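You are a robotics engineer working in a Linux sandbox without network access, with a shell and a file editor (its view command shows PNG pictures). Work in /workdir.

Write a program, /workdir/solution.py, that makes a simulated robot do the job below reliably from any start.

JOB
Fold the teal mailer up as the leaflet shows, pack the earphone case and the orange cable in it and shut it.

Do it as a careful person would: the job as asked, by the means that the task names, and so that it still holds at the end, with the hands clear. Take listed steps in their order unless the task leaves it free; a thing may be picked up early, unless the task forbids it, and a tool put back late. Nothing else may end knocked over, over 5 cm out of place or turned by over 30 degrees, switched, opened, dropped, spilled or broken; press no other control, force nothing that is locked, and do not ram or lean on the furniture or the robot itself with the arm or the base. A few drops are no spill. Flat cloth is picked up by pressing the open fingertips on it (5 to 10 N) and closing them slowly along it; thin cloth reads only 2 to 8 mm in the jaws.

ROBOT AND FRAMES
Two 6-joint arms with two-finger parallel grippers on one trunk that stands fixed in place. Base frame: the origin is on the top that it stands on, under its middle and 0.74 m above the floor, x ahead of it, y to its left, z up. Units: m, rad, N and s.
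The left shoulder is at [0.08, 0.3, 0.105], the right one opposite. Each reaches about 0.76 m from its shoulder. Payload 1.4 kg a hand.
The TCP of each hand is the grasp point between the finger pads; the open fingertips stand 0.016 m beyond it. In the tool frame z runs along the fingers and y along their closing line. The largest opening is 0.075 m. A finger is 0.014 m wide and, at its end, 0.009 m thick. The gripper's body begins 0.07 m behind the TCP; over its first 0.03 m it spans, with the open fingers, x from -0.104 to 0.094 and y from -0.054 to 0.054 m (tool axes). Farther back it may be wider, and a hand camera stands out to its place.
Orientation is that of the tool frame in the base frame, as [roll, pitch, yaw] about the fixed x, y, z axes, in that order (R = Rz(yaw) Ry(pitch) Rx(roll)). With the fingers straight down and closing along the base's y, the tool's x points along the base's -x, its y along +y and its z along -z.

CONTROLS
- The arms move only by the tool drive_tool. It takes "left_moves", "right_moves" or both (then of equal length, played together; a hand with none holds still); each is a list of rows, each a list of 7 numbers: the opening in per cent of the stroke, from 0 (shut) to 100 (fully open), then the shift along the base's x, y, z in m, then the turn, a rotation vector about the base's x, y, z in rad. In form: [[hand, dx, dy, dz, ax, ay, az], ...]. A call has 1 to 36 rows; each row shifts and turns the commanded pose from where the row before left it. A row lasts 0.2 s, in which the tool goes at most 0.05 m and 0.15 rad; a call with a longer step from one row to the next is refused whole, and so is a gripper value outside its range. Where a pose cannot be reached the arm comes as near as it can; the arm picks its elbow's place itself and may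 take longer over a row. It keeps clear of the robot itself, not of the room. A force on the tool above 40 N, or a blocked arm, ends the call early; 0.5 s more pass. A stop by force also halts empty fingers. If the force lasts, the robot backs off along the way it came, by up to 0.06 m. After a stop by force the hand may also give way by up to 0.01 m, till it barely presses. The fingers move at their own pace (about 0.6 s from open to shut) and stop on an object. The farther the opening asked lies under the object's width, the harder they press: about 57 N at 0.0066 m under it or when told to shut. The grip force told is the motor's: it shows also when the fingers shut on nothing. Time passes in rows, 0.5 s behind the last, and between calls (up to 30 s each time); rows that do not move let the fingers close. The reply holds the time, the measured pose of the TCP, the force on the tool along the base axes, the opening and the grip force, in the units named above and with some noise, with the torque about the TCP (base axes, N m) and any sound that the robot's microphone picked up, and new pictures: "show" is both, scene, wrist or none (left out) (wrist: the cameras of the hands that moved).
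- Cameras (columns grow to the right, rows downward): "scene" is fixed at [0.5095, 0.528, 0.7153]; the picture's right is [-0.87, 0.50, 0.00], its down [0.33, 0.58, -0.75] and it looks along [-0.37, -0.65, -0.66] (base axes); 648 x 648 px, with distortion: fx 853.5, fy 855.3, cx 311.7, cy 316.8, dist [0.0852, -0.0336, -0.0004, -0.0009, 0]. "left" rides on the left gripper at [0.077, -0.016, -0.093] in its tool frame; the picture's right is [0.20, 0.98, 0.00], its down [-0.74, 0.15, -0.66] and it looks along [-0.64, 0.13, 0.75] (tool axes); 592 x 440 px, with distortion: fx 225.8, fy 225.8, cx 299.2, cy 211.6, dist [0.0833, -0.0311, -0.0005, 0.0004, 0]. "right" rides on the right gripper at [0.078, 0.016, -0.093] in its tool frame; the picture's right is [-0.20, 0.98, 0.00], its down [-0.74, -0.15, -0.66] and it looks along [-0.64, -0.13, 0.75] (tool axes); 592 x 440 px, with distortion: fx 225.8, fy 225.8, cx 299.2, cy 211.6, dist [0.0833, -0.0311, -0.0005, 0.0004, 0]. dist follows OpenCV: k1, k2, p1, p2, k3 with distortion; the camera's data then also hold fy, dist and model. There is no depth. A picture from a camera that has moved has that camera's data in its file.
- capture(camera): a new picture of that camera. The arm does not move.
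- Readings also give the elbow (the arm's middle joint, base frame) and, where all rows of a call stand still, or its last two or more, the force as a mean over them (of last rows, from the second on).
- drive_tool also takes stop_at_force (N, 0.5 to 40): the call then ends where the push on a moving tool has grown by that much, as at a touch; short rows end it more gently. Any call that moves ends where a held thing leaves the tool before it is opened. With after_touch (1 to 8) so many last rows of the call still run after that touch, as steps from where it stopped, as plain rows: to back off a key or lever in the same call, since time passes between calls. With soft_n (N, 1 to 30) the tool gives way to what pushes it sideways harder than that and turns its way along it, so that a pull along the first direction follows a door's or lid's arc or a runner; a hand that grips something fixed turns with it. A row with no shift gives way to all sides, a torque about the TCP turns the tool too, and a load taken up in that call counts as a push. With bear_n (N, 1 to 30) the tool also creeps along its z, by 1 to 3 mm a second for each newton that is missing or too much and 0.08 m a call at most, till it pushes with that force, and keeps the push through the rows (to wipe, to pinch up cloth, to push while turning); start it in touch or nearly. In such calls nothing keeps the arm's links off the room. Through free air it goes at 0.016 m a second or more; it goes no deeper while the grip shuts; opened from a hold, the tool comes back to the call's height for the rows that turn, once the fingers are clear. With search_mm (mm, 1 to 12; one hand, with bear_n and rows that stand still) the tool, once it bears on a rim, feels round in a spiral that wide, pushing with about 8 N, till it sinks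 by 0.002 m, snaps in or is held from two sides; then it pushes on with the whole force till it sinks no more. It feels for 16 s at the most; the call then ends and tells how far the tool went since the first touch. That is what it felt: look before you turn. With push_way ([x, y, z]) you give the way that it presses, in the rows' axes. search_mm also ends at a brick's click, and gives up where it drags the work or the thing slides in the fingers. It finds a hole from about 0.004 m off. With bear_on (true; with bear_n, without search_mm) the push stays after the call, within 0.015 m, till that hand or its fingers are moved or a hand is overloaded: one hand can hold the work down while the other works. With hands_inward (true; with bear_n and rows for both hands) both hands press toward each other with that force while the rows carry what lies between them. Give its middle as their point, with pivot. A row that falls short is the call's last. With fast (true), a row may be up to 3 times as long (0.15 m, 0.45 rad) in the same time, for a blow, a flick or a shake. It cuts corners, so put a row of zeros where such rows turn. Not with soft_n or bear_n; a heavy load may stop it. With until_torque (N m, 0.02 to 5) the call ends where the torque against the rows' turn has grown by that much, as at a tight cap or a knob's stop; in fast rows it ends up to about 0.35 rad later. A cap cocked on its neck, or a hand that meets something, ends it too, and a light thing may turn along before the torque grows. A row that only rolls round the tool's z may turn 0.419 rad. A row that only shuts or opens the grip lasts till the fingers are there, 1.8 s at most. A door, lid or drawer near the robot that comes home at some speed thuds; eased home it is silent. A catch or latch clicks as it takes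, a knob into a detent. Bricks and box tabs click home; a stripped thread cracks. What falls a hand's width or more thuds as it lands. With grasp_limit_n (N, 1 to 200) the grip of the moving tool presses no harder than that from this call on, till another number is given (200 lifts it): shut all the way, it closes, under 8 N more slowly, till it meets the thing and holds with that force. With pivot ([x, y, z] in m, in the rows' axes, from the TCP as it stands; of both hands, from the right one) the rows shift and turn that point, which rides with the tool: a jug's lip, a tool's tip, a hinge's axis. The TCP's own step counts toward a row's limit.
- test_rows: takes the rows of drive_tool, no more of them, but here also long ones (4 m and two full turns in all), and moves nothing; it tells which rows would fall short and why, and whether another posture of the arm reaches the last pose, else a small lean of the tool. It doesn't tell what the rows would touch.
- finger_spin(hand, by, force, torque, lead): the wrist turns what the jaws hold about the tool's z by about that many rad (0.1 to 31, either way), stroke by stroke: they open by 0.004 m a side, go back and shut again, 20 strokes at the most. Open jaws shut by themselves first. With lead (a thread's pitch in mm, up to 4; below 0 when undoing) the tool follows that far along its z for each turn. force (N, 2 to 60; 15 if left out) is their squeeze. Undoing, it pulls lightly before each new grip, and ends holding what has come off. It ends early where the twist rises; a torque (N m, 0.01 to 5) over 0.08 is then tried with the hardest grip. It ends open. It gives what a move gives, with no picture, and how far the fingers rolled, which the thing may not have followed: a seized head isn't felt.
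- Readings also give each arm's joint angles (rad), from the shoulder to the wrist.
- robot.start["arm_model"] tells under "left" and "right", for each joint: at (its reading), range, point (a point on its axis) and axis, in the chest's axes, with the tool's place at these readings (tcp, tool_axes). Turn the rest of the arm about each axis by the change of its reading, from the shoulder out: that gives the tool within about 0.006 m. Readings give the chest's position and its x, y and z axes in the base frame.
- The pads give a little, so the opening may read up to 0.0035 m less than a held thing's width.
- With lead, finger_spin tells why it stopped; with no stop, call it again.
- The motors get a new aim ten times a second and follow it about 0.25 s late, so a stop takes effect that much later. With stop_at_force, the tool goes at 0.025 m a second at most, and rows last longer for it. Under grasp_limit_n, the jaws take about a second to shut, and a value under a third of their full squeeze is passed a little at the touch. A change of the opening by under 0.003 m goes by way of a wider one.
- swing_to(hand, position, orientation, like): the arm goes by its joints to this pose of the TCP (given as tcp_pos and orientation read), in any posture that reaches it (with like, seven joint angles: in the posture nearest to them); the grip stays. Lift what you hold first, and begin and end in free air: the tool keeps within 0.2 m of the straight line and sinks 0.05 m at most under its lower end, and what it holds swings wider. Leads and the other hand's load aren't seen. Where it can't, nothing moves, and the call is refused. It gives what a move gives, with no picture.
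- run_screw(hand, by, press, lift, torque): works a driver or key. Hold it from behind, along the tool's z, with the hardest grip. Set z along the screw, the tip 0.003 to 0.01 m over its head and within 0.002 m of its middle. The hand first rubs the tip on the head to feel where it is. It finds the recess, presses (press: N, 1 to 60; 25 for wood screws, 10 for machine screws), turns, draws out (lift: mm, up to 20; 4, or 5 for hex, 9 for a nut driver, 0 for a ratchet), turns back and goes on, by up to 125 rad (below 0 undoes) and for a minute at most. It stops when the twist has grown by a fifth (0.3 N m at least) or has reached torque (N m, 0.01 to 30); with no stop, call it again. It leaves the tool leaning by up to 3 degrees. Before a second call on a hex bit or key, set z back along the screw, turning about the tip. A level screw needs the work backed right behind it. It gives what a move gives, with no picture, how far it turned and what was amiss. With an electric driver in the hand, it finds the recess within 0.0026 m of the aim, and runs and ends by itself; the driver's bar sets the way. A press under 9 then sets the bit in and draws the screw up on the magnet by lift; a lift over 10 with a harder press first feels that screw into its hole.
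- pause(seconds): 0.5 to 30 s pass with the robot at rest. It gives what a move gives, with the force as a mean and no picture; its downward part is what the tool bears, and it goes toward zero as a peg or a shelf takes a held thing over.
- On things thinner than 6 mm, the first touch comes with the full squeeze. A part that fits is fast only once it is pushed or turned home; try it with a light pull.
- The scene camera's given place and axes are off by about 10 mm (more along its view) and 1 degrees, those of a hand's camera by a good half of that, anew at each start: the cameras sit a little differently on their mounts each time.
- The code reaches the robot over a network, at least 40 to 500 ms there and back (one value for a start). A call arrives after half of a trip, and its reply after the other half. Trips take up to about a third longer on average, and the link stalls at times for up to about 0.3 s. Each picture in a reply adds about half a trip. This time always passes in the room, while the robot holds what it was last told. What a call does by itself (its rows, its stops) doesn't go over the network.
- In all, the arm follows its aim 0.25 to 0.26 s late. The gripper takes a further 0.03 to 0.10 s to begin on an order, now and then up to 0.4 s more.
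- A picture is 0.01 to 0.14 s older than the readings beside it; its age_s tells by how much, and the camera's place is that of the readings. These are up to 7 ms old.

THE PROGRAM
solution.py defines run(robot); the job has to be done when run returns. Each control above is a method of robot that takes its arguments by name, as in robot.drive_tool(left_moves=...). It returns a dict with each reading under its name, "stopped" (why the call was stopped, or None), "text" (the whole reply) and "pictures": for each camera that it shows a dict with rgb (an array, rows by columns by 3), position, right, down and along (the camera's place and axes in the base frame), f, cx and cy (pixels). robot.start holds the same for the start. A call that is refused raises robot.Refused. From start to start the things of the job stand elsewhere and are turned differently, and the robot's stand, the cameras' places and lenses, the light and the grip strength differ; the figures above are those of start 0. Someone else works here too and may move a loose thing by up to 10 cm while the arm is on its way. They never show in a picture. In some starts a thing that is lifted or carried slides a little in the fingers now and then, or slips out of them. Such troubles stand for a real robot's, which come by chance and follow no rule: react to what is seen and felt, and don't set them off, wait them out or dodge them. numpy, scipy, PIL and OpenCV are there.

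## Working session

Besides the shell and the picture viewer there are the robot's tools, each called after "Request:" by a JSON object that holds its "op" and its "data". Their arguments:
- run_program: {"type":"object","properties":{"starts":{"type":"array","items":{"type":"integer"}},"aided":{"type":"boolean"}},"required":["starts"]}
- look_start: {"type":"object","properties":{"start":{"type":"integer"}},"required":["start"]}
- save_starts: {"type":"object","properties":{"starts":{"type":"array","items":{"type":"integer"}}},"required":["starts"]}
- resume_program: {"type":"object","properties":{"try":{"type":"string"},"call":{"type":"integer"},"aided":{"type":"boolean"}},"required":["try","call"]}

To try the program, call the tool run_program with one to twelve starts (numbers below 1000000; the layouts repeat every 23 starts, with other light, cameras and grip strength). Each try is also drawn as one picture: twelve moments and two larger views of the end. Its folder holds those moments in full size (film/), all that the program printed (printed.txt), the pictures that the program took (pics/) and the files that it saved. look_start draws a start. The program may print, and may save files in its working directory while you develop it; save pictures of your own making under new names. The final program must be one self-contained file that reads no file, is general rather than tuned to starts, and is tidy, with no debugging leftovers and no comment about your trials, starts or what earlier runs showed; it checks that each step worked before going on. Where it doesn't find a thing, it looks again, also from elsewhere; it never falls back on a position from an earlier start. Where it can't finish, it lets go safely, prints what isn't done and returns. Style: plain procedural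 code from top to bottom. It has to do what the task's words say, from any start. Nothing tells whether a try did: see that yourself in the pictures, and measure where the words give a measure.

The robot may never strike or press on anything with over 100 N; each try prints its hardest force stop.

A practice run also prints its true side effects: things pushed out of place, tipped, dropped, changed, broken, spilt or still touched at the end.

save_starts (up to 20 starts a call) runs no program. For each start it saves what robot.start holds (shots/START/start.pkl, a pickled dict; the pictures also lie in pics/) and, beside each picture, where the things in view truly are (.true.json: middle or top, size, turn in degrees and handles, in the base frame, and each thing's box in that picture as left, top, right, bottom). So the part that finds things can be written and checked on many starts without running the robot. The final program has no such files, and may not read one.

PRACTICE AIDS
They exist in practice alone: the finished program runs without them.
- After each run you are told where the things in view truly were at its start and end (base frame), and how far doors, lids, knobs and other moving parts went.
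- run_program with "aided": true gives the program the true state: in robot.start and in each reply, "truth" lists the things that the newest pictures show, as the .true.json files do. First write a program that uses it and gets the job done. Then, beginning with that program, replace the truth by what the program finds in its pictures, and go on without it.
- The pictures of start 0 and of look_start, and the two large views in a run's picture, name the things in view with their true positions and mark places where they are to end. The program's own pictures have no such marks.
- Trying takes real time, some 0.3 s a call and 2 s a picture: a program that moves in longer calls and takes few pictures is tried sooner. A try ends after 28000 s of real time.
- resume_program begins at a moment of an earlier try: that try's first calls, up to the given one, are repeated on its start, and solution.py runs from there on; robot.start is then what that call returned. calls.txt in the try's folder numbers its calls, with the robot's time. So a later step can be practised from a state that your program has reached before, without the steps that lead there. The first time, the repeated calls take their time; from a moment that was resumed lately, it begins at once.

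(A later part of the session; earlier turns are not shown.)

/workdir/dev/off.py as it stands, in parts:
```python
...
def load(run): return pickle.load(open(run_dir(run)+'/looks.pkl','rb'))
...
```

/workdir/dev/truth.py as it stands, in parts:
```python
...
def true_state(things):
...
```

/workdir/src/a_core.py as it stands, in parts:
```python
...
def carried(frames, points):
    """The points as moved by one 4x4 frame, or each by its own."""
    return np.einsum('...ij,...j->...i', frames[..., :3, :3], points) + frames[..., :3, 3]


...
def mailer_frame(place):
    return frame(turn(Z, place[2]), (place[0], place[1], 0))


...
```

```bash
cd /workdir; sed -n '280,300p' runs/101_start112/printed.txt | cut -c1-220; for d in runs/100_* runs/101_* runs/106_*; do echo "$d: $(awk '/== lid/{f=1} f' $d/printed.txt | grep -c 'break_tuck:12') $(awk '/== lid/{f=1} f' $d/printed.txt | grep -E 'LOOK break_tuck' | sed -E 's/.* (T=[0-9]+).*\|\|(.*)/\1 \2/' | tr '\n' ' ') $(awk '/== lid/{f=1} f' $d/printed.txt | grep -A1 'break_tuck:12' | sed -E 's/.*(l\([^)]*\) e\([^)]*\)).*\| [-0-9,]* (.*)/\1 \2/' | tr '\n' ' ') $(awk '/== lid/{f=1} f' $d/printed.txt | grep -c STOP) $(awk '/== lid/{f=1} f' $d/printed.txt | grep -c REACH)"; done
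```

```text
[431] break_tuck:17 l(14,168,151) e(0,0,1) w75 | 312,2,2  L=4
[435] LOOK break_tuck:18 312,2,2 B=85 Cl=87 Cr=84 EBr=90 EFr=89 F=84 Ir=95 L=4 Ol=90 Or=90 T=47 Wl=103 Wr=172 || off 1,0,0  [0.8]
[436] take_corner:5 l(-62,6,207) e(0,2,1) w40 | 312,2,2  
[437] insist:4 l(-55,6,197) e(0,1,2) w54 | 312,2,2  
[438] insist:4 l(-55,5,184) e(-3,0,-1) w62 | 312,2,2  T=60
[439] insist:4 l(-51,4,175) e(-1,-1,-1) w67 | 312,2,2  T=74
[440] insist:4 l(-50,4,165) e(-1,-1,-2) w70 | 312,2,2  T=86
[441] insist:4 l(-49,4,159) e(-1,0,0) w70 | 312,2,2  T=94
[442] insist:4 l(-49,4,156) e(0,-1,3) w70 | 312,2,2  T=96
[443] insist:4 l(-44,3,159) e(2,0,3) w58 | 311,3,2  
[444] insist:4 l(-43,3,159) e(2,0,1) w47 | 311,3,2  T=100
   STOP stopped in row 2 (left hand): the held thing left the tool; the commanded pose is now the measured one
   STOP stopped in row 5 (left hand): the arm was blocked; the commanded pose is now the measured one
[447] take_corner:7 l(-48,3,159) e(3,-3,0) w42 | 317,0,1  T=96
[448] release_wing:4 r(-41,-163,137) e(-4,1,-2) w55 | 306,6,4  B=85 L=12 T=115 Wr=107
[449] take_corner:9 l(-35,2,147) e(5,1,-8) w42 r(13,-175,150) e(-3,0,0) w75 | 306,6,4  
[453] LOOK take_corner:10 306,6,4 B=85 Cl=87 Cr=84 EBl=90 EFl=89 F=84 Il=92 L=12 Ol=90 T=115 Wl=103 Wr=107 || off 1,-1,0 EFl=-13 [0.87]
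[454] shut_lid:10 l(-30,3,147) e(7,-1,-7) w41 | 306,6,4  L=15
[455] shut_lid:10 l(-18,3,143) e(6,-1,-7) w40 | 306,6,4  L=23
[456] shut_lid:10 l(-6,3,134) e(4,-1,-9) w40 | 306,6,4  L=34
[457] shut_lid:10 l(6,3,124) e(3,0,-10) w40 | 306,6,3  L=44
runs/100_start100: 1 T=46  off 0,-1,0 T=11 Wr=-16 [0.79]  l(-90,2,216) e(1,-2,-1)   l(-67,1,218) e(1,-3,0)  L=4 T=7  2 0
runs/100_start101: 1 T=48  off 0,0,0  [0.82]  l(-95,3,216) e(-4,-2,0)   l(-71,5,219) e(-3,0,1)  T=6  3 0
runs/100_start102: 1 T=45  off 0,-1,1 Cl=-11 Wr=-14 [0.81]  l(-93,2,211) e(-2,0,-5)   l(-65,3,216) e(3,-1,-2)    3 0
runs/100_start103: 1 T=48  off 0,-1,0 Cl=-9 [0.79]  l(-94,6,217) e(-2,3,0)   l(-67,7,217) e(-1,3,-1)  T=8  2 0
runs/100_start92: 1 T=48  off 0,0,0 T=10 Wr=-12 [0.78]  l(-90,6,216) e(1,3,-1)   l(-68,7,216) e(0,2,-3)  T=7  3 0
runs/100_start93: 1 T=50  off -1,-1,-1 Cl=-11 Or=-9 [0.81]  l(-96,8,214) e(-4,1,-3)   l(-71,6,216) e(-2,2,-2)  L=5 T=4  1 0
runs/100_start94: 1 T=55  off -1,-1,0  [0.76]  l(-91,6,217) e(0,1,0)   l(-69,5,218) e(1,1,0)  T=7  3 0
runs/100_start95: 1 T=52  off -1,0,0 Cl=-9 [0.76]  l(-90,5,216) e(3,0,0)   l(-69,2,218) e(1,0,0)  T=6  3 0
runs/100_start96: 1 T=50  off -2,0,1 Cl=-12 Wr=-8 [0.83]  l(-95,6,212) e(-3,2,-5)   l(-70,4,216) e(1,1,-3)  T=5  2 0
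runs/100_start97: 1 T=47  off 0,1,0 Wr=-8 [0.83]  l(-94,7,216) e(-3,3,-1)   l(-68,8,218) e(0,3,0)  T=5  2 0
runs/100_start98: 1 T=47  off 0,1,0 T=11 [0.84]  l(-92,10,218) e(-1,3,2)   l(-68,7,219) e(1,3,0)  T=6  3 0
runs/100_start99: 1 T=47  off -1,1,0 Wr=-11 [0.73]  l(-94,6,214) e(-3,1,-2)   l(-69,6,219) e(1,0,0)  T=7  2 0
runs/101_start104: 1 T=50  off 1,0,0  [0.79]  l(-90,5,216) e(0,0,-1)   l(-68,4,217) e(-1,0,-2)  T=7  3 0
runs/101_start105: 1 T=49  off 0,-1,0 Cl=-9 T=10 [0.75]  l(-91,6,213) e(1,2,-4)   l(-68,6,216) e(1,2,-3) tilt1 T=7  1 0
runs/101_start106: 1 T=48  off 4,1,1 Cl=-8 [0.79]  l(-89,4,218) e(-1,1,1)   l(-65,3,220) e(-1,1,2)  L=6 T=6  2 0
runs/101_start107: 1 T=46  off -1,0,0 Cl=-11 [0.79]  l(-91,9,215) e(0,4,-1)   l(-66,7,219) e(1,2,1)  L=6 T=5  5 0
runs/101_start108: 1 T=50  off -2,0,0 Wr=-17 [0.68]  l(-92,7,214) e(0,1,-3)   l(-70,6,216) e(0,1,-2)  T=8  4 0
runs/101_start109: 0   0 0
runs/101_start110: 0   0 0
runs/101_start111: 0   0 0
runs/101_start112: 1 T=47  off 1,0,0  [0.8]  l(-91,6,214) e(-2,3,-2)   l(-68,5,217) e(1,2,-2)  T=7  4 0
runs/101_start113: 1 T=54  off -1,-1,0 Cl=-8 EFl=-13 T=9 [0.82]  l(-92,6,216) e(0,2,-1)   l(-69,5,216) e(0,3,-3)  T=7  3 0
runs/101_start114: 1 T=52  off 0,0,0  [0.78]  l(-95,6,215) e(-3,0,-1)   l(-70,5,217) e(-2,0,-1)  T=7  3 0
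runs/101_start132: 0   0 0
runs/106_start115: 1 T=48  off 0,0,0 Cl=-8 [0.84]  l(-91,6,215) e(-1,1,-2)   l(-71,6,217) e(-3,1,-1)  T=7  3 0
runs/106_start116: 1 T=51  off -1,0,-1 Cl=-13 [0.78]  l(-95,8,216) e(-3,3,-1)   l(-70,8,218) e(-1,2,-1)  T=5  3 0
runs/106_start120: 1 T=48  off 1,0,0 Cl=-9 [0.83]  l(-92,7,215) e(-2,2,-2)   l(-68,6,216) e(-1,3,-2)  T=7  2 0
runs/106_start123: 1 T=50  off 0,0,-1 Cl=-8 T=9 [0.81]  l(-90,5,214) e(0,-1,-2)   l(-68,5,216) e(-1,-1,-3)  T=7  3 0
runs/106_start126: 0   0 0
runs/106_start128: 1 T=49  off -1,-1,0 Cl=-9 T=8 [0.81]  l(-95,5,211) e(-2,3,-5)   l(-69,3,213) e(1,1,-5)  T=5  3 0
runs/106_start129: 1 T=50  off 0,-1,1  [0.84]  l(-92,4,214) e(-1,1,-2)   l(-69,3,215) e(-1,0,-3)  T=7  2 0
runs/106_start130: 1 T=48  off 0,1,-1  [0.83]  l(-96,8,217) e(-6,1,0)   l(-70,8,219) e(-2,1,0)  L=5 T=5  2 0
runs/106_start131: 1 T=48  off -1,-1,0 Cl=-9 T=8 [0.79]  l(-92,6,212) e(0,3,-5)   l(-67,6,215) e(2,3,-4) tilt1 T=6  2 0
runs/106_start133: 1 T=47  off 1,0,0  [0.81]  l(-91,3,211) e(-1,-1,-5)   l(-67,4,217) e(2,0,-1)  L=5 T=6  3 0
runs/106_start134: 1 T=49  off -2,-2,0 Wr=-12 [0.76]  l(-91,7,221) e(1,2,5)   l(-65,3,223) e(3,1,5)  T=3  2 0
runs/106_start155: 0   0 0
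```

```bash
cd /workdir; cat dev/off.py; cat > /tmp/pk.py <<'EOF'
exec(open('/workdir/dev/off.py').read())
import glob
for d in sorted(glob.glob('/workdir/runs/10[016]_*')):
    try: L=pickle.load(open(d+'/looks.pkl','rb'))
    except Exception as e: continue
    out=[]
    for l in L:
        if l['tag'].startswith(('pack','hold_lid')):
            p,a,by=l['true']; m=by.get('teal mailer')
            if p is None: continue
            p0,_,_=true_state(list(by.values()))
            inv=np.linalg.inv(mailer_frame(p0)); t=l['tag']+':'
            for k in ('earphone case','orange cable'):
                if k in by:
                    c=carried(inv,np.array(by[k]['centre'])*1000)
                    if abs(c[1])<90: t+=' %s(%.0f,%.0f,%.0f,%.0f)'%(k[-4:],c[0],c[1],c[2],(by[k]['yaw']-p0[2])%180-90)
            out.append(t)
    print(d[-12:],' | '.join(o for o in out if '(' in o))
EOF
python3 /tmp/pk.py 2>&1 | cut -c1-330
```

```text
"""offline helpers for the new program"""
import sys,pickle,glob,json,time,os,numpy as np,cv2
from PIL import Image
np.set_printoptions(precision=1,suppress=True,linewidth=200)
exec(''.join(open(f).read() for f in sorted(glob.glob('/workdir/src/[a-y]_*.py'))))
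exec(open('/workdir/dev/truth.py').read())
class Bot: pass
def run_dir(r): return sorted(glob.glob(f'/workdir/runs/{r}*'))[-1]
def start_from(st):
    b=Bot(); b.start=st; begin(b); S['angles']=np.zeros(len(KEYS))
def draw(view,place=None,angles=None,scale=1):
    im=np.clip(np.dstack(view['rgb'])-6,0,255); im=(255*(im/255)**0.7); im[view['hidden']>0]=im[view['hidden']>0]*0.7+[50,0,50]
    im=cv2.resize(im.astype(np.uint8),None,fx=scale,fy=scale,interpolation=cv2.INTER_CUBIC)
    if place is not False:
        fr=folded(S['angles'] if angles is None else angles,S['place'] if place is None else place)[0]
        r=visible_rim(view,camera(view)[0],fr)
        for p,f in zip(r[2],r[5]): cv2.circle(im,tuple(np.round((p+.5)*scale-.5).astype(int)),1,(255,255,0) if f else (255,0,0),-1)
    return im
def sheet(ims,c=3,w=592,name='/tmp/a.png'):
    h=int(w*440/592); out=[]
    for i in ims:
        k=min(w/i.shape[1],h/i.shape[0]); i=cv2.resize(i,None,fx=k,fy=k,interpolation=cv2.INTER_AREA if k<1 else cv2.INTER_CUBIC)[:h,:w]
        o=np.zeros((h,w,3),np.uint8); o[:i.shape[0],:i.shape[1]]=i; out.append(o)
    c=min(c,len(out)); out+=[out[0]*0]*(-len(out)%c)
    Image.fromarray(np.vstack([np.hstack(out[i:i+c]) for i in range(0,len(out),c)])).save(name)
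def load(run): return pickle.load(open(run_dir(run)+'/looks.pkl','rb'))
def restore(l,state=True):
    if state: S.update(__import__('copy').deepcopy(l['state']))
    S['reply']=l['reply']
    return [make_view(s,{**p,'rgb':cv2.imdecode(p['rgb'],-1)}) for s,p in l['raw']]
def rectify(view,T,u,v,k=6,z=3):
    g=np.moveaxis(np.mgrid[u[0]:u[1]:1/k,v[0]:v[1]:1/k],0,-1); P=carried(T,np.dstack([g,np.full(g.shape[:2],z)]))
    px=project(view,camera(view)[0],P)[0]
    return (255*(np.clip(np.dstack([pick(c,px) for c in view['rgb']])-6,0,255)/255)**0.6).astype(np.uint8)
def true_of(l):
    p,a,by=l['true']; return p,np.where(np.isnan(a),l['state']['angles'],a)
def plain(view):
    im=np.clip(np.dstack(view['rgb'])-6,0,255); return (255*(im/255)**0.6).astype(np.uint8)
def crop(view,im,place,angles,m=25):
    fr=folded(angles,place)[0]; px,d=project(view,camera(view)[0],carried(fr[RIM_PANEL],RIM)); px=px[d>20]
    h,w=view['teal'].shape; k=im.shape[1]/w
    a=np.clip(px.min(0)-m,0,[w-40,h-40]); b=np.clip(px.max(0)+m,a+40,[w,h]); a,b=(k*a).astype(int),(k*b).astype(int)
    return im[a[1]:b[1],a[0]:b[0]]
100_start100 pack:19: case(8,30,13,-1) | pack:22: case(8,30,13,-1) | pack:19: case(18,30,13,-3) able(-28,-14,12,-1) | pack:22: case(18,30,13,-3) able(-28,-14,12,-1) | hold_lid:5: case(18,30,13,-3) able(-27,-14,13,0)
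100_start101 pack:19: case(9,28,13,-1) | pack:22: case(9,28,13,-1) | pack:19: case(16,28,13,0) able(-28,-13,12,0) | pack:22: case(16,28,13,0) able(-28,-13,12,0) | hold_lid:5: case(19,29,13,1) able(-26,-14,13,0)
100_start102 pack:19: case(8,29,13,-1) | pack:22: case(8,29,13,-1) | pack:19: case(21,29,13,1) able(-26,-13,12,2) | pack:22: case(21,29,13,1) able(-26,-13,12,2) | hold_lid:5: case(22,30,13,1) able(-27,-14,13,2)
100_start103 pack:19: case(14,29,13,-1) | pack:22: case(14,29,13,-1) | pack:19: case(19,28,13,-3) able(-26,-15,12,0) | pack:22: case(19,28,13,-3) able(-26,-15,12,0) | hold_lid:5: case(20,29,13,-3) able(-24,-16,13,1)
/100_start92 pack:19: case(9,30,13,-1) | pack:22: case(9,30,13,-1) | pack:19: case(22,30,13,-2) able(-27,-19,12,3) | pack:22: case(22,30,13,-2) able(-27,-19,12,3) | hold_lid:5: case(23,31,13,-1) able(-25,-19,13,3)
/100_start93 pack:19: case(8,31,13,0) | pack:22: case(8,31,13,0) | pack:19: case(13,31,13,1) able(-25,-14,12,2) | pack:22: case(13,31,13,1) able(-25,-14,12,2) | hold_lid:5: case(14,31,14,0) able(-24,-15,13,1)
/100_start94 pack:19: case(11,29,13,0) | pack:22: case(11,29,13,0) | pack:19: case(18,30,13,0) able(-27,-12,12,2) | pack:22: case(18,30,13,0) able(-27,-12,12,2) | hold_lid:5: case(18,29,13,-1) able(-27,-12,13,1)
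/100_start95 pack:19: case(9,30,13,0) | pack:22: case(9,30,13,0) | pack:19: case(18,30,13,3) able(-22,-12,12,3) | pack:22: case(18,30,13,3) able(-22,-12,12,3) | hold_lid:5: case(20,31,13,3) able(-21,-12,13,3)
/100_start96 pack:19: case(6,30,13,1) | pack:22: case(6,30,13,1) | pack:19: case(3,31,13,1) able(-31,-8,12,10) | pack:22: case(3,31,13,1) able(-31,-8,12,10) | hold_lid:5: case(5,30,13,1) able(-30,-8,13,10)
/100_start97 pack:19: case(7,29,13,0) | pack:22: case(7,29,13,0) | pack:19: case(9,29,13,1) able(-27,-12,12,2) | pack:22: case(9,29,13,1) able(-27,-12,12,2) | hold_lid:5: case(10,30,14,1) able(-25,-12,13,4)
/100_start98 pack:19: case(9,31,13,0) | pack:22: case(9,31,13,0) | pack:19: case(21,30,13,0) able(-23,-10,12,-2) | pack:22: case(21,30,13,0) able(-23,-10,12,-2) | hold_lid:5: case(23,32,13,-1) able(-22,-10,13,-3)
/100_start99 pack:19: case(8,30,13,0) | pack:22: case(8,30,13,0) | pack:19: case(8,30,13,0) able(-31,-6,12,2) | pack:22: case(8,30,13,0) able(-31,-6,12,2) | hold_lid:5: case(9,31,13,0) able(-30,-5,13,2)
101_start104 pack:19: case(11,29,13,1) | pack:22: case(11,29,13,1) | pack:19: case(15,29,13,0) able(-25,-15,12,1) | pack:22: case(15,29,13,0) able(-25,-15,12,1) | hold_lid:5: case(16,29,13,0) able(-25,-14,13,1)
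101_start105 pack:19: case(9,29,13,0) | pack:22: case(9,29,13,0) | pack:19: case(17,30,13,1) able(-26,-14,12,1) | pack:22: case(17,30,13,1) able(-26,-14,12,1) | hold_lid:5: case(18,30,13,2) able(-25,-15,13,2)
101_start106 pack:19: case(7,29,13,1) | pack:22: case(7,29,13,1) | pack:19: case(6,29,13,1) able(-31,-9,12,8) | pack:22: case(6,29,13,1) able(-31,-9,12,8) | hold_lid:5: case(8,30,13,1) able(-29,-9,13,9)
101_start107 pack:19: case(8,29,13,-1) | pack:22: case(8,29,13,-1) | pack:19: case(15,29,13,-2) able(-30,-15,12,-2) | pack:22: case(15,29,13,-2) able(-30,-15,12,-2) | hold_lid:5: case(17,29,13,-2) able(-28,-15,13,-1)
101_start108 pack:19: case(10,32,13,-1) | pack:22: case(10,32,13,-1) | pack:19: case(17,32,13,-1) able(-26,-13,12,0) | pack:22: case(17,32,13,-1) able(-26,-13,12,0) | hold_lid:5: case(20,33,13,-1) able(-24,-14,13,0)
101_start109 
101_start110 
101_start111 
101_start112 pack:19: case(6,30,13,1) | pack:22: case(6,30,13,1) | pack:19: case(16,30,13,4) able(-25,-13,12,0) | pack:22: case(16,30,13,4) able(-25,-13,12,0) | hold_lid:5: case(18,30,13,4) able(-23,-14,13,1)
101_start113 pack:19: case(8,31,13,0) | pack:22: case(8,31,13,0) | pack:19: case(8,31,13,0) able(-31,-7,12,6) | pack:22: case(8,31,13,0) able(-31,-7,12,6) | hold_lid:5: case(9,31,13,0) able(-29,-8,13,7)
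101_start114 pack:19: case(7,28,13,0) | pack:22: case(7,28,13,0) | pack:19: case(9,28,13,2) able(-28,-11,12,-1) | pack:22: case(9,28,13,2) able(-28,-11,12,-1) | hold_lid:5: case(10,29,13,2) able(-27,-10,13,0)
101_start132 
106_start115 pack:19: case(9,30,13,0) | pack:22: case(9,30,13,0) | pack:19: case(16,31,13,-1) able(-27,-16,12,1) | pack:22: case(16,31,13,-1) able(-27,-16,12,1) | hold_lid:5: case(18,31,14,-1) able(-25,-16,13,2)
106_start116 pack:19: case(7,31,13,1) | pack:22: case(7,31,13,1) | pack:19: case(16,32,13,0) able(-26,-15,12,1) | pack:22: case(16,32,13,0) able(-26,-15,12,1) | hold_lid:5: case(17,32,13,1) able(-25,-14,13,1)
106_start120 pack:19: case(9,29,13,0) | pack:22: case(9,29,13,0) | pack:19: case(10,29,13,1) able(-26,-12,12,0) | pack:22: case(10,29,13,1) able(-26,-12,12,0) | hold_lid:5: case(11,29,13,1) able(-25,-13,13,1)
106_start123 pack:19: case(11,34,13,1) | pack:22: case(11,34,13,1) | pack:19: case(24,33,13,1) able(-24,-13,12,-1) | pack:22: case(24,33,13,1) able(-24,-13,12,-1) | hold_lid:5: case(26,34,13,1) able(-23,-13,13,-1)
106_start126 
106_start128 pack:19: case(8,28,13,0) | pack:22: case(8,28,13,0) | pack:19: case(10,28,13,0) able(-28,-14,12,2) | pack:22: case(10,28,13,0) able(-28,-14,12,2) | hold_lid:5: case(12,28,13,0) able(-27,-14,13,3)
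106_start129 pack:19: case(13,32,13,0) | pack:22: case(13,32,13,0) | pack:19: case(16,31,13,0) able(-23,-16,12,2) | pack:22: case(16,31,13,0) able(-23,-16,12,2) | hold_lid:5: case(16,32,13,0) able(-23,-17,13,3)
106_start130 pack:19: case(11,29,13,-1) | pack:22: case(11,29,13,-1) | pack:19: case(26,28,13,-1) able(-27,-18,12,1) | pack:22: case(26,28,13,-1) able(-27,-18,12,1) | hold_lid:5: case(26,29,13,0) able(-25,-18,13,2)
106_start131 pack:19: case(9,28,13,0) | pack:22: case(9,28,13,0) | pack:19: case(11,27,13,-1) able(-27,-15,12,1) | pack:22: case(11,27,13,-1) able(-27,-15,12,1) | hold_lid:5: case(12,28,13,0) able(-26,-15,13,2)
106_start133 pack:19: case(9,29,13,-1) | pack:22: case(9,29,13,-1) | pack:19: case(18,29,13,2) able(-23,-16,12,1) | pack:22: case(18,29,13,2) able(-23,-16,12,1) | hold_lid:5: case(20,29,13,2) able(-23,-15,13,1)
106_start134 pack:19: case(10,28,13,-1) | pack:22: case(10,28,13,-1) | pack:19: case(16,28,13,-2) able(-26,-14,12,1) | pack:22: case(16,28,13,-2) able(-26,-14,12,1) | hold_lid:5: case(17,28,13,-1) able(-25,-14,13,1)
106_start155 
```

```bash
cd /workdir; cat > /tmp/m2.py <<'EOF'
import sys,glob,cv2,numpy as np,re
ims=[]
for run in sys.argv[1:]:
    fs=sorted(glob.glob(f'/workdir/runs/{run}/pics/*.png'))
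    ns=[(int(re.findall(r'(\d+)_\w+.png',f)[0]),f) for f in fs]; S={n for n,_ in ns}
    single=[f for n,f in ns if n-1 not in S and n+1 not in S and n>300]
    L=[f for f in single if 'left' in f][-1]; R=[f for f in single if 'right' in f][-1]
    for f in (L,R):
        im=cv2.imread(f)[:320,130:500]; im=(255*(im/255)**0.7).astype(np.uint8)
        cv2.putText(im,run[-3:]+' '+f.split('/')[-1],(5,310),0,0.6,(0,255,255),2); ims.append(im)
while len(ims)%4: ims.append(np.zeros_like(ims[0]))
cv2.imwrite('/tmp/m.png',np.vstack([np.hstack(ims[i:i+4]) for i in range(0,len(ims),4)]))
EOF
python3 /tmp/m2.py 107_start200 107_start205 107_start206 107_start207 107_start208 107_start209
```

```text
(no output)
```

View /tmp/m.png

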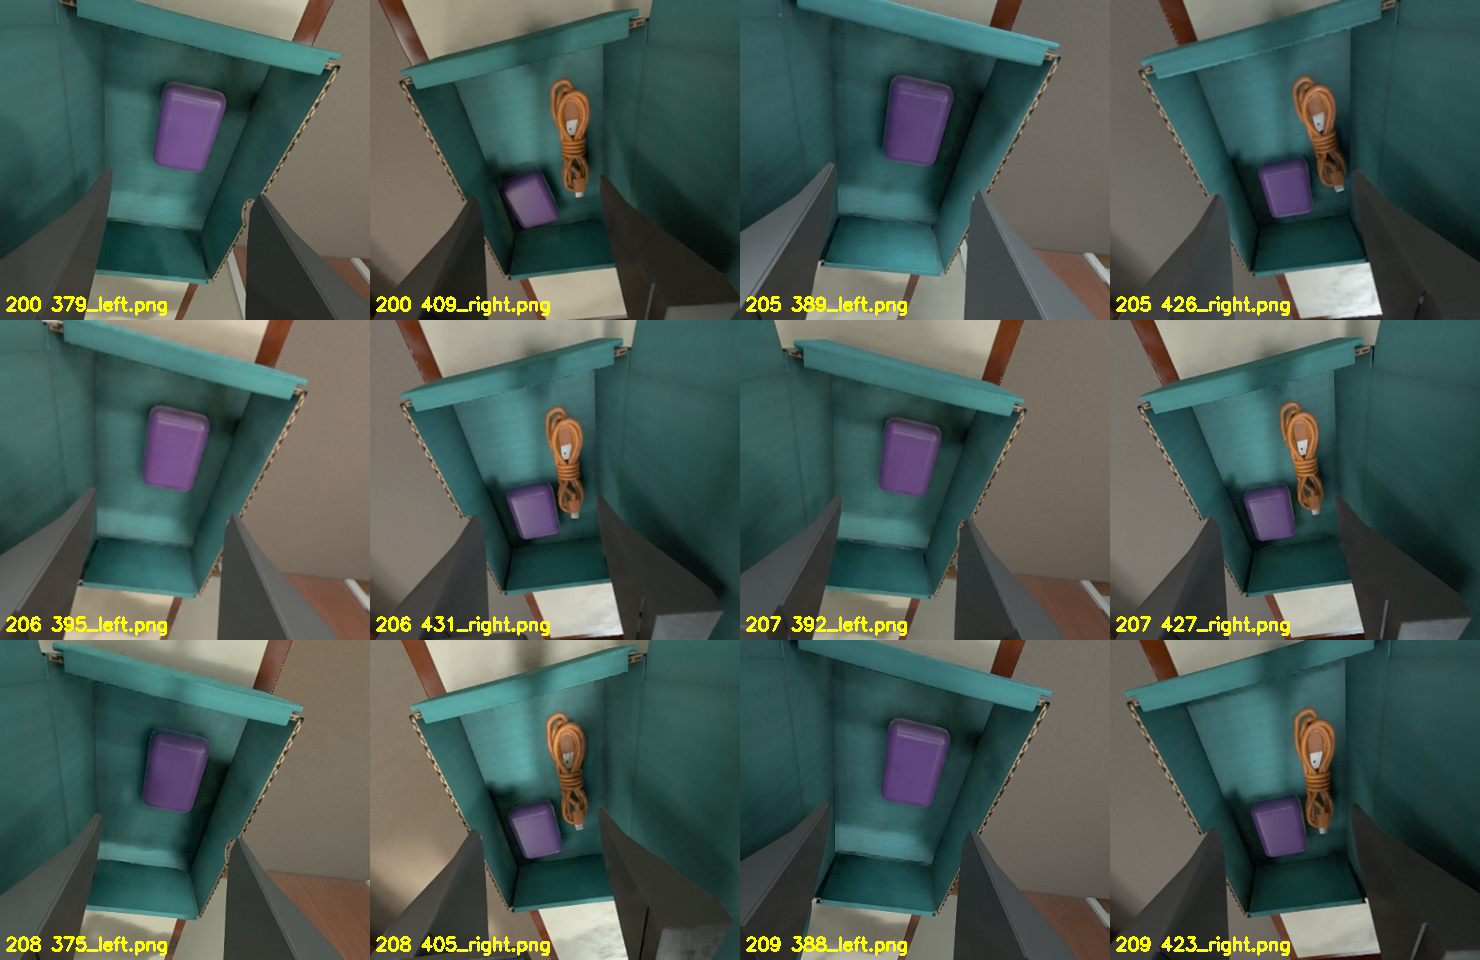

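```bash
cd /workdir; cat dev/clear.py | head -60; grep -n -i "finger\|HAND\|hull" src/b_vision.py | head -30; W=170 dev/pl.sh 106_start133 case lid | grep -v REACH | cut -c1-150
```

```text
_CX=pickle.load(open('/workdir/dev/coll.pkl','rb'))
def _seg(P,a,b):
    d=b-a; t=np.clip(((P-a)*d).sum(-1)/(d*d).sum(-1),0,1); return np.linalg.norm(P-a-t[...,None]*d,axis=-1)
def clearance(s,q):
    tips,_,links=forward(s,q); m=np.diag([1,s,1,1.]); T=m@tips@m; H=carried(links,S['arm'][s]['points'])*[1,s,1]
    x=_CX; C=x[:-6].reshape(-1,4); h,r2,r3,r4,r5,cx=x[-6:]
    P=np.r_[C[:,:3]@T[:3,:3].T+T[:3,3],H[4:6]]; R=np.r_[C[:,3],r4,r5]
    d=np.r_[_seg(P,np.array([cx,300,-50.]),np.array([cx,300,h]))-R,_seg(P,H[1],H[2])-R-r2,_seg(P,np.zeros(3),np.array([0,0,800.]))-R-r3]
    return -4*np.log(np.exp(-np.clip(d,-200,400)/4).sum())
84:    finger = np.array([(7, 0, -1), (7, 4, -1), (-7, 0, -1), (-7, 4, -1), (8, 12, -28),
89:        parts = [(finger + [0, view['widths'][s] / 2, 0]) * [1, side, 1] for side in (1, -1)]
100:            cv2.fillConvexPoly(mask, cv2.convexHull(pixels[depths > 10].astype(np.int32)), 1)
/workdir/runs/106_start133
== case 342 t606
   SPOT earphone case None ('231,302,10', 99)
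[343] find:10 l(-51,285,140) e(2,-4,0) w75 r(-31,-288,142) e(1,3,2) w75 | 302,0,-2  
   SPOT earphone case [234.1 304.6  98.7   0.9] ('231,302,10', 99)
[348] fetch:3 l(-51,284,140) e(2,-4,0) w75 r(-30,-288,142) e(1,3,2) w75 | 302,0,-2  
   SPOT earphone case [234.1 304.6  98.7   0.9] ('231,302,10', 99)
[350] pick_up:5 l(-79,301,68) e(1,-1,-2) w75 | 302,0,-2  
   SPOT earphone case [233.7 303.6  98.7   0.9] ('231,302,10', 99)
[353] pick_up:12 l(-79,300,6) e(0,-1,2) w75 | 302,0,-2  
[354] pick_up:13 l(-80,301,5) e(-1,0,1) w45 | 302,0,-2  
[355] pick_up:14 l(-80,301,69) e(0,0,-1) w45 | 302,0,-2  
[356] fetch:6 l(1,253,76) e(0,1,1) w45 r(22,-172,126) e(0,-1,1) w75 | 302,0,-2  
[360] LOOK fetch:7 302,0,-2 B=84 F=86 Wr=4 || off 0,2,0  [0.89]
[361] fetch:9 l(5,27,87) e(1,0,-3) w45 r(-31,-289,137) e(0,2,-3) w75 | 302,0,-2  
[362] pack:15 l(5,32,84) e(-1,-2,-6) w45 | 302,0,-2  
[363] lower:1 l(12,31,9) e(-2,-3,3) w45 | 302,0,-2  
[364] lift_out:1 l(3,33,86) e(-1,0,-4) w53 | 304,1,-2  
[365] pack:18 l(2,27,91) e(-1,1,1) w75 | 304,1,-2  
   SPOT earphone case [318.6  25.8  85.9   0.9] ('314,29,13', 87)
[368] pack:21 l(22,173,123) e(1,0,-2) w75 r(23,-175,127) e(2,-4,2) w75 | 304,1,-2  
[372] LOOK pack:22 304,1,-2 B=84 F=86 Wr=4 || off 0,1,0  [0.79]
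== cable 372 t641
   SPOT orange cable None ('186,-432,9', -181)
[373] find:10 l(-52,285,138) e(3,-3,-2) w75 r(-30,-291,143) e(3,1,3) w75 | 304,1,-2  
   SPOT orange cable [ 188.  -430.   180.     0.6] ('186,-432,9', -181)
[378] fetch:3 l(-52,285,138) e(3,-3,-2) w75 r(-32,-290,142) e(2,2,2) w75 | 304,1,-2  
   SPOT orange cable [ 188.  -430.   180.     0.6] ('186,-432,9', -181)
[380] pick_up:5 r(-97,-433,69) e(3,1,-1) w75 | 304,1,-2  
   SPOT orange cable [ 186.1 -431.   178.2    0.7] ('186,-432,9', -181)
[383] pick_up:12 r(-100,-435,5) e(2,0,1) w75 | 304,1,-2  
[384] pick_up:13 r(-101,-435,3) e(1,1,-1) w19 | 304,1,-2  
[385] pick_up:14 r(-102,-435,67) e(0,1,-3) w19 | 304,1,-2  
[386] fetch:6 l(20,173,125) e(-2,0,0) w75 r(-1,-251,74) e(0,-2,-1) w19 | 304,1,-2  
[390] LOOK fetch:7 304,1,-2 B=84 F=86 Wr=4 || off 0,0,0  [0.8]
[391] fetch:9 l(-55,284,139) e(0,-3,-1) w75 r(5,-23,91) e(1,3,1) w19 | 304,1,-2  
[392] pack:15 r(-1,-12,91) e(2,2,1) w19 | 304,1,-2  
[393] lower:1 r(-25,-14,12) e(1,0,6) w19 | 304,1,-2  
[394] lift_out:1 r(-1,-14,90) e(1,0,0) w27 | 304,1,-2  
[395] pack:18 r(3,-25,88) e(-1,0,-2) w75 | 304,1,-2  
   SPOT orange cable [284.  -11.   90.    0.6] ('281,-14,12', -91)
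[398] pack:21 l(20,174,122) e(-2,2,-3) w75 r(26,-169,125) e(5,3,0) w75 | 304,1,-2  
[402] LOOK pack:22 304,1,-2 B=84 F=86 Wr=4 || off 0,0,0  [0.75]
```

```bash
cd /workdir; sed -n 78,104p src/b_vision.py; for d in runs/100_* runs/106_*; do echo "$(awk '/== case/{f=1} f' $d/printed.txt | grep -E 'pack:15|lower:1|lift_out:1' | sed -E 's/\[[0-9]+\] //; s/pack:15.*\|/|/; s/lower:1//; s/lift_out:1.*\|/|/' | tr '\n' ' ' | tr -s ' ')"; done | cut -c1-220
```

```text
    values = cv2.remap(image, flat, None, cv2.INTER_LINEAR, borderMode=cv2.BORDER_CONSTANT, borderValue=outside)
    return values.reshape(pixels.shape[:-1])


def robot_mask(view):
    """Where the robot itself may stand in the picture."""
    finger = np.array([(7, 0, -1), (7, 4, -1), (-7, 0, -1), (-7, 4, -1), (8, 12, -28),
                       (10, 0, -84), (10, 20, -84), (-62, 0, -84), (-62, 20, -84)])
    solids = [CUBE * [42, 42, 40] + [0, 0, 40], CUBE * [20, 20, 400] + [0, 0, 400]]
    for s in (1, -1):
        tips, _, links = forward(s, view['joints'][s] + joint_errors(s))
        parts = [(finger + [0, view['widths'][s] / 2, 0]) * [1, side, 1] for side in (1, -1)]
        parts.append(CUBE * [36, 54, 20] + [-18, 0, -105])
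        if s != view['side']:
            parts += [CUBE * [55, 20, 22] + [45, -16 * s, -125], CUBE * [32, 32, 45] + [0, 0, -140]]
            hubs = carried(links, S['arm'][s]['points'])
            solids += [np.r_[a + 30 * CUBE, b + 30 * CUBE] for a, b in zip(hubs, hubs[1:])]
        solids += [carried(tips, part) for part in parts]
    mask, pose = np.zeros(view['teal'].shape, np.uint8), camera(view)[0]
    for solid in solids:
        pixels, depths = project(view, pose, solid)
        if (depths > 10).sum() > 2:
            cv2.fillConvexPoly(mask, cv2.convexHull(pixels[depths > 10].astype(np.int32)), 1)
    return cv2.dilate(mask, np.ones((11, 11)))


def first_hit(frames, eye, points):
| 306,0,-3 l(11,29,11) e(0,-4,5) w45 | 306,0,-3 | 306,0,-3 | 306,0,-3 r(-27,-14,13) e(1,0,7) w19 | 306,0,-3 | 306,0,-3 
| 300,0,-2 l(11,31,12) e(-2,-2,6) w45 | 300,0,-2 | 300,0,-2 | 300,0,-2 r(-25,-14,13) e(1,0,7) w20 | 300,0,-2 | 300,0,-2 
| 306,4,-3 l(10,31,10) e(-3,-1,4) w45 | 306,4,-3 | 306,4,-3 | 303,3,-3 r(-24,-14,13) e(1,0,7) w19 | 303,3,-3 | 303,3,-3 
| 305,2,-2 l(15,30,8) e(1,-2,2) w45 | 305,2,-2 | 307,1,-2 L=-0 | 307,1,-2 r(-26,-15,14) e(-1,0,8) w20 | 307,1,-2 | 307,1,-2 
| 302,0,-2 l(11,31,14) e(-2,-2,8) w45 | 302,0,-2 | 302,0,-2 | 302,0,-2 r(-24,-15,13) e(3,-2,7) w19 | 302,0,-2 | 302,0,-2 
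| 303,3,-2 l(10,31,9) e(-3,-1,3) w45 | 303,3,-2 | 305,3,-2 | 305,3,-2 r(-27,-14,13) e(0,1,7) w20 | 305,3,-2 | 305,3,-2 
| 304,2,-1 l(11,30,10) e(-2,-2,4) w45 | 304,2,-1 | 308,2,-1 | 308,2,-1 r(-27,-12,12) e(-1,2,6) w19 | 308,2,-1 | 308,2,-1 
| 304,0,-2 l(11,30,11) e(-2,-2,5) w45 | 304,0,-2 | 304,0,-2 | 304,0,-2 r(-24,-11,14) e(3,4,8) w19 | 304,0,-2 | 304,0,-2 
| 303,0,-2 l(9,32,9) e(-3,-2,3) w45 | 303,0,-2 | 303,0,-2 | 303,0,-2 r(-25,-12,22) e(2,3,16) w20 | 303,0,-2 | 303,0,-2 
| 299,2,-2 l(10,31,13) e(-3,0,7) w45 | 299,2,-2 | 299,2,-2 | 299,2,-2 r(-24,-13,15) e(2,2,9) w19 | 299,2,-2 | 299,2,-2 
| 304,4,-1 l(11,33,11) e(-2,-1,5) w45 | 304,4,-1 | 304,4,-1 | 304,4,-1 r(-24,-12,14) e(2,2,8) w19 | 304,4,-1 | 304,4,-1 
| 302,-1,-1 l(10,31,12) e(-2,-3,6) w45 | 302,-1,-1 | 302,-1,-1 | 302,-1,-1 r(-26,-10,22) e(1,3,16) w20 | 302,-1,-1 | 302,-1,-1 
| 299,2,-2 l(10,29,11) e(-3,-3,5) w45 | 299,2,-2 | 299,2,-2 | 299,2,-2 r(-26,-16,14) e(0,-1,8) w20 | 299,2,-2 | 299,2,-2 
| 299,2,-1 l(10,34,10) e(-3,2,4) w45 | 299,2,-1 | 300,2,-1 | 300,2,-1 r(-28,-15,12) e(-1,-1,6) w19 | 300,2,-1 | 300,2,-1 
| 303,1,-2 l(11,32,11) e(-2,0,5) w45 | 303,1,-2 | 305,0,-2 | 305,0,-2 r(-25,-12,14) e(0,1,8) w20 | 305,0,-2 | 305,0,-2 
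| 305,1,-3 l(13,31,15) e(-1,-2,9) w45 | 305,1,-3 | 305,1,-3 | 305,1,-3 r(-24,-13,13) e(1,1,7) w19 | 305,1,-3 | 305,1,-3 

| 301,4,-3 l(8,31,8) e(-2,-1,2) w45 | 301,4,-3 | 301,4,-2 | 301,4,-2 r(-27,-15,13) e(1,0,7) w20 | 301,4,-2 | 301,4,-2 
| 306,2,-1 l(13,30,13) e(-1,-2,7) w45 | 306,2,-1 | 308,2,-1 L=0 | 308,2,-1 r(-25,-14,13) e(1,0,7) w19 | 308,2,-1 | 308,2,-1 
| 303,1,-1 l(11,31,13) e(-2,-2,7) w45 | 303,1,-1 | 303,1,-1 | 303,1,-1 r(-25,-15,13) e(2,-2,7) w19 | 303,1,-1 | 303,1,-1 
| 309,6,-1 l(12,33,7) e(-1,0,1) w45 | 309,6,-1 | 313,6,-1 | 313,6,-1 r(-23,-13,16) e(2,1,10) w19 | 313,6,-1 | 313,6,-1 
| 302,0,-2 l(12,31,9) e(-2,-3,3) w45 | 302,0,-2 | 304,1,-2 | 304,1,-2 r(-25,-14,12) e(1,0,6) w19 | 304,1,-2 | 304,1,-2 
| 300,1,-2 l(11,29,13) e(-2,-3,7) w45 | 300,1,-2 | 300,1,-2 | 300,1,-2 r(-28,-15,14) e(-1,0,8) w20 | 300,1,-2 | 300,1,-2 
```

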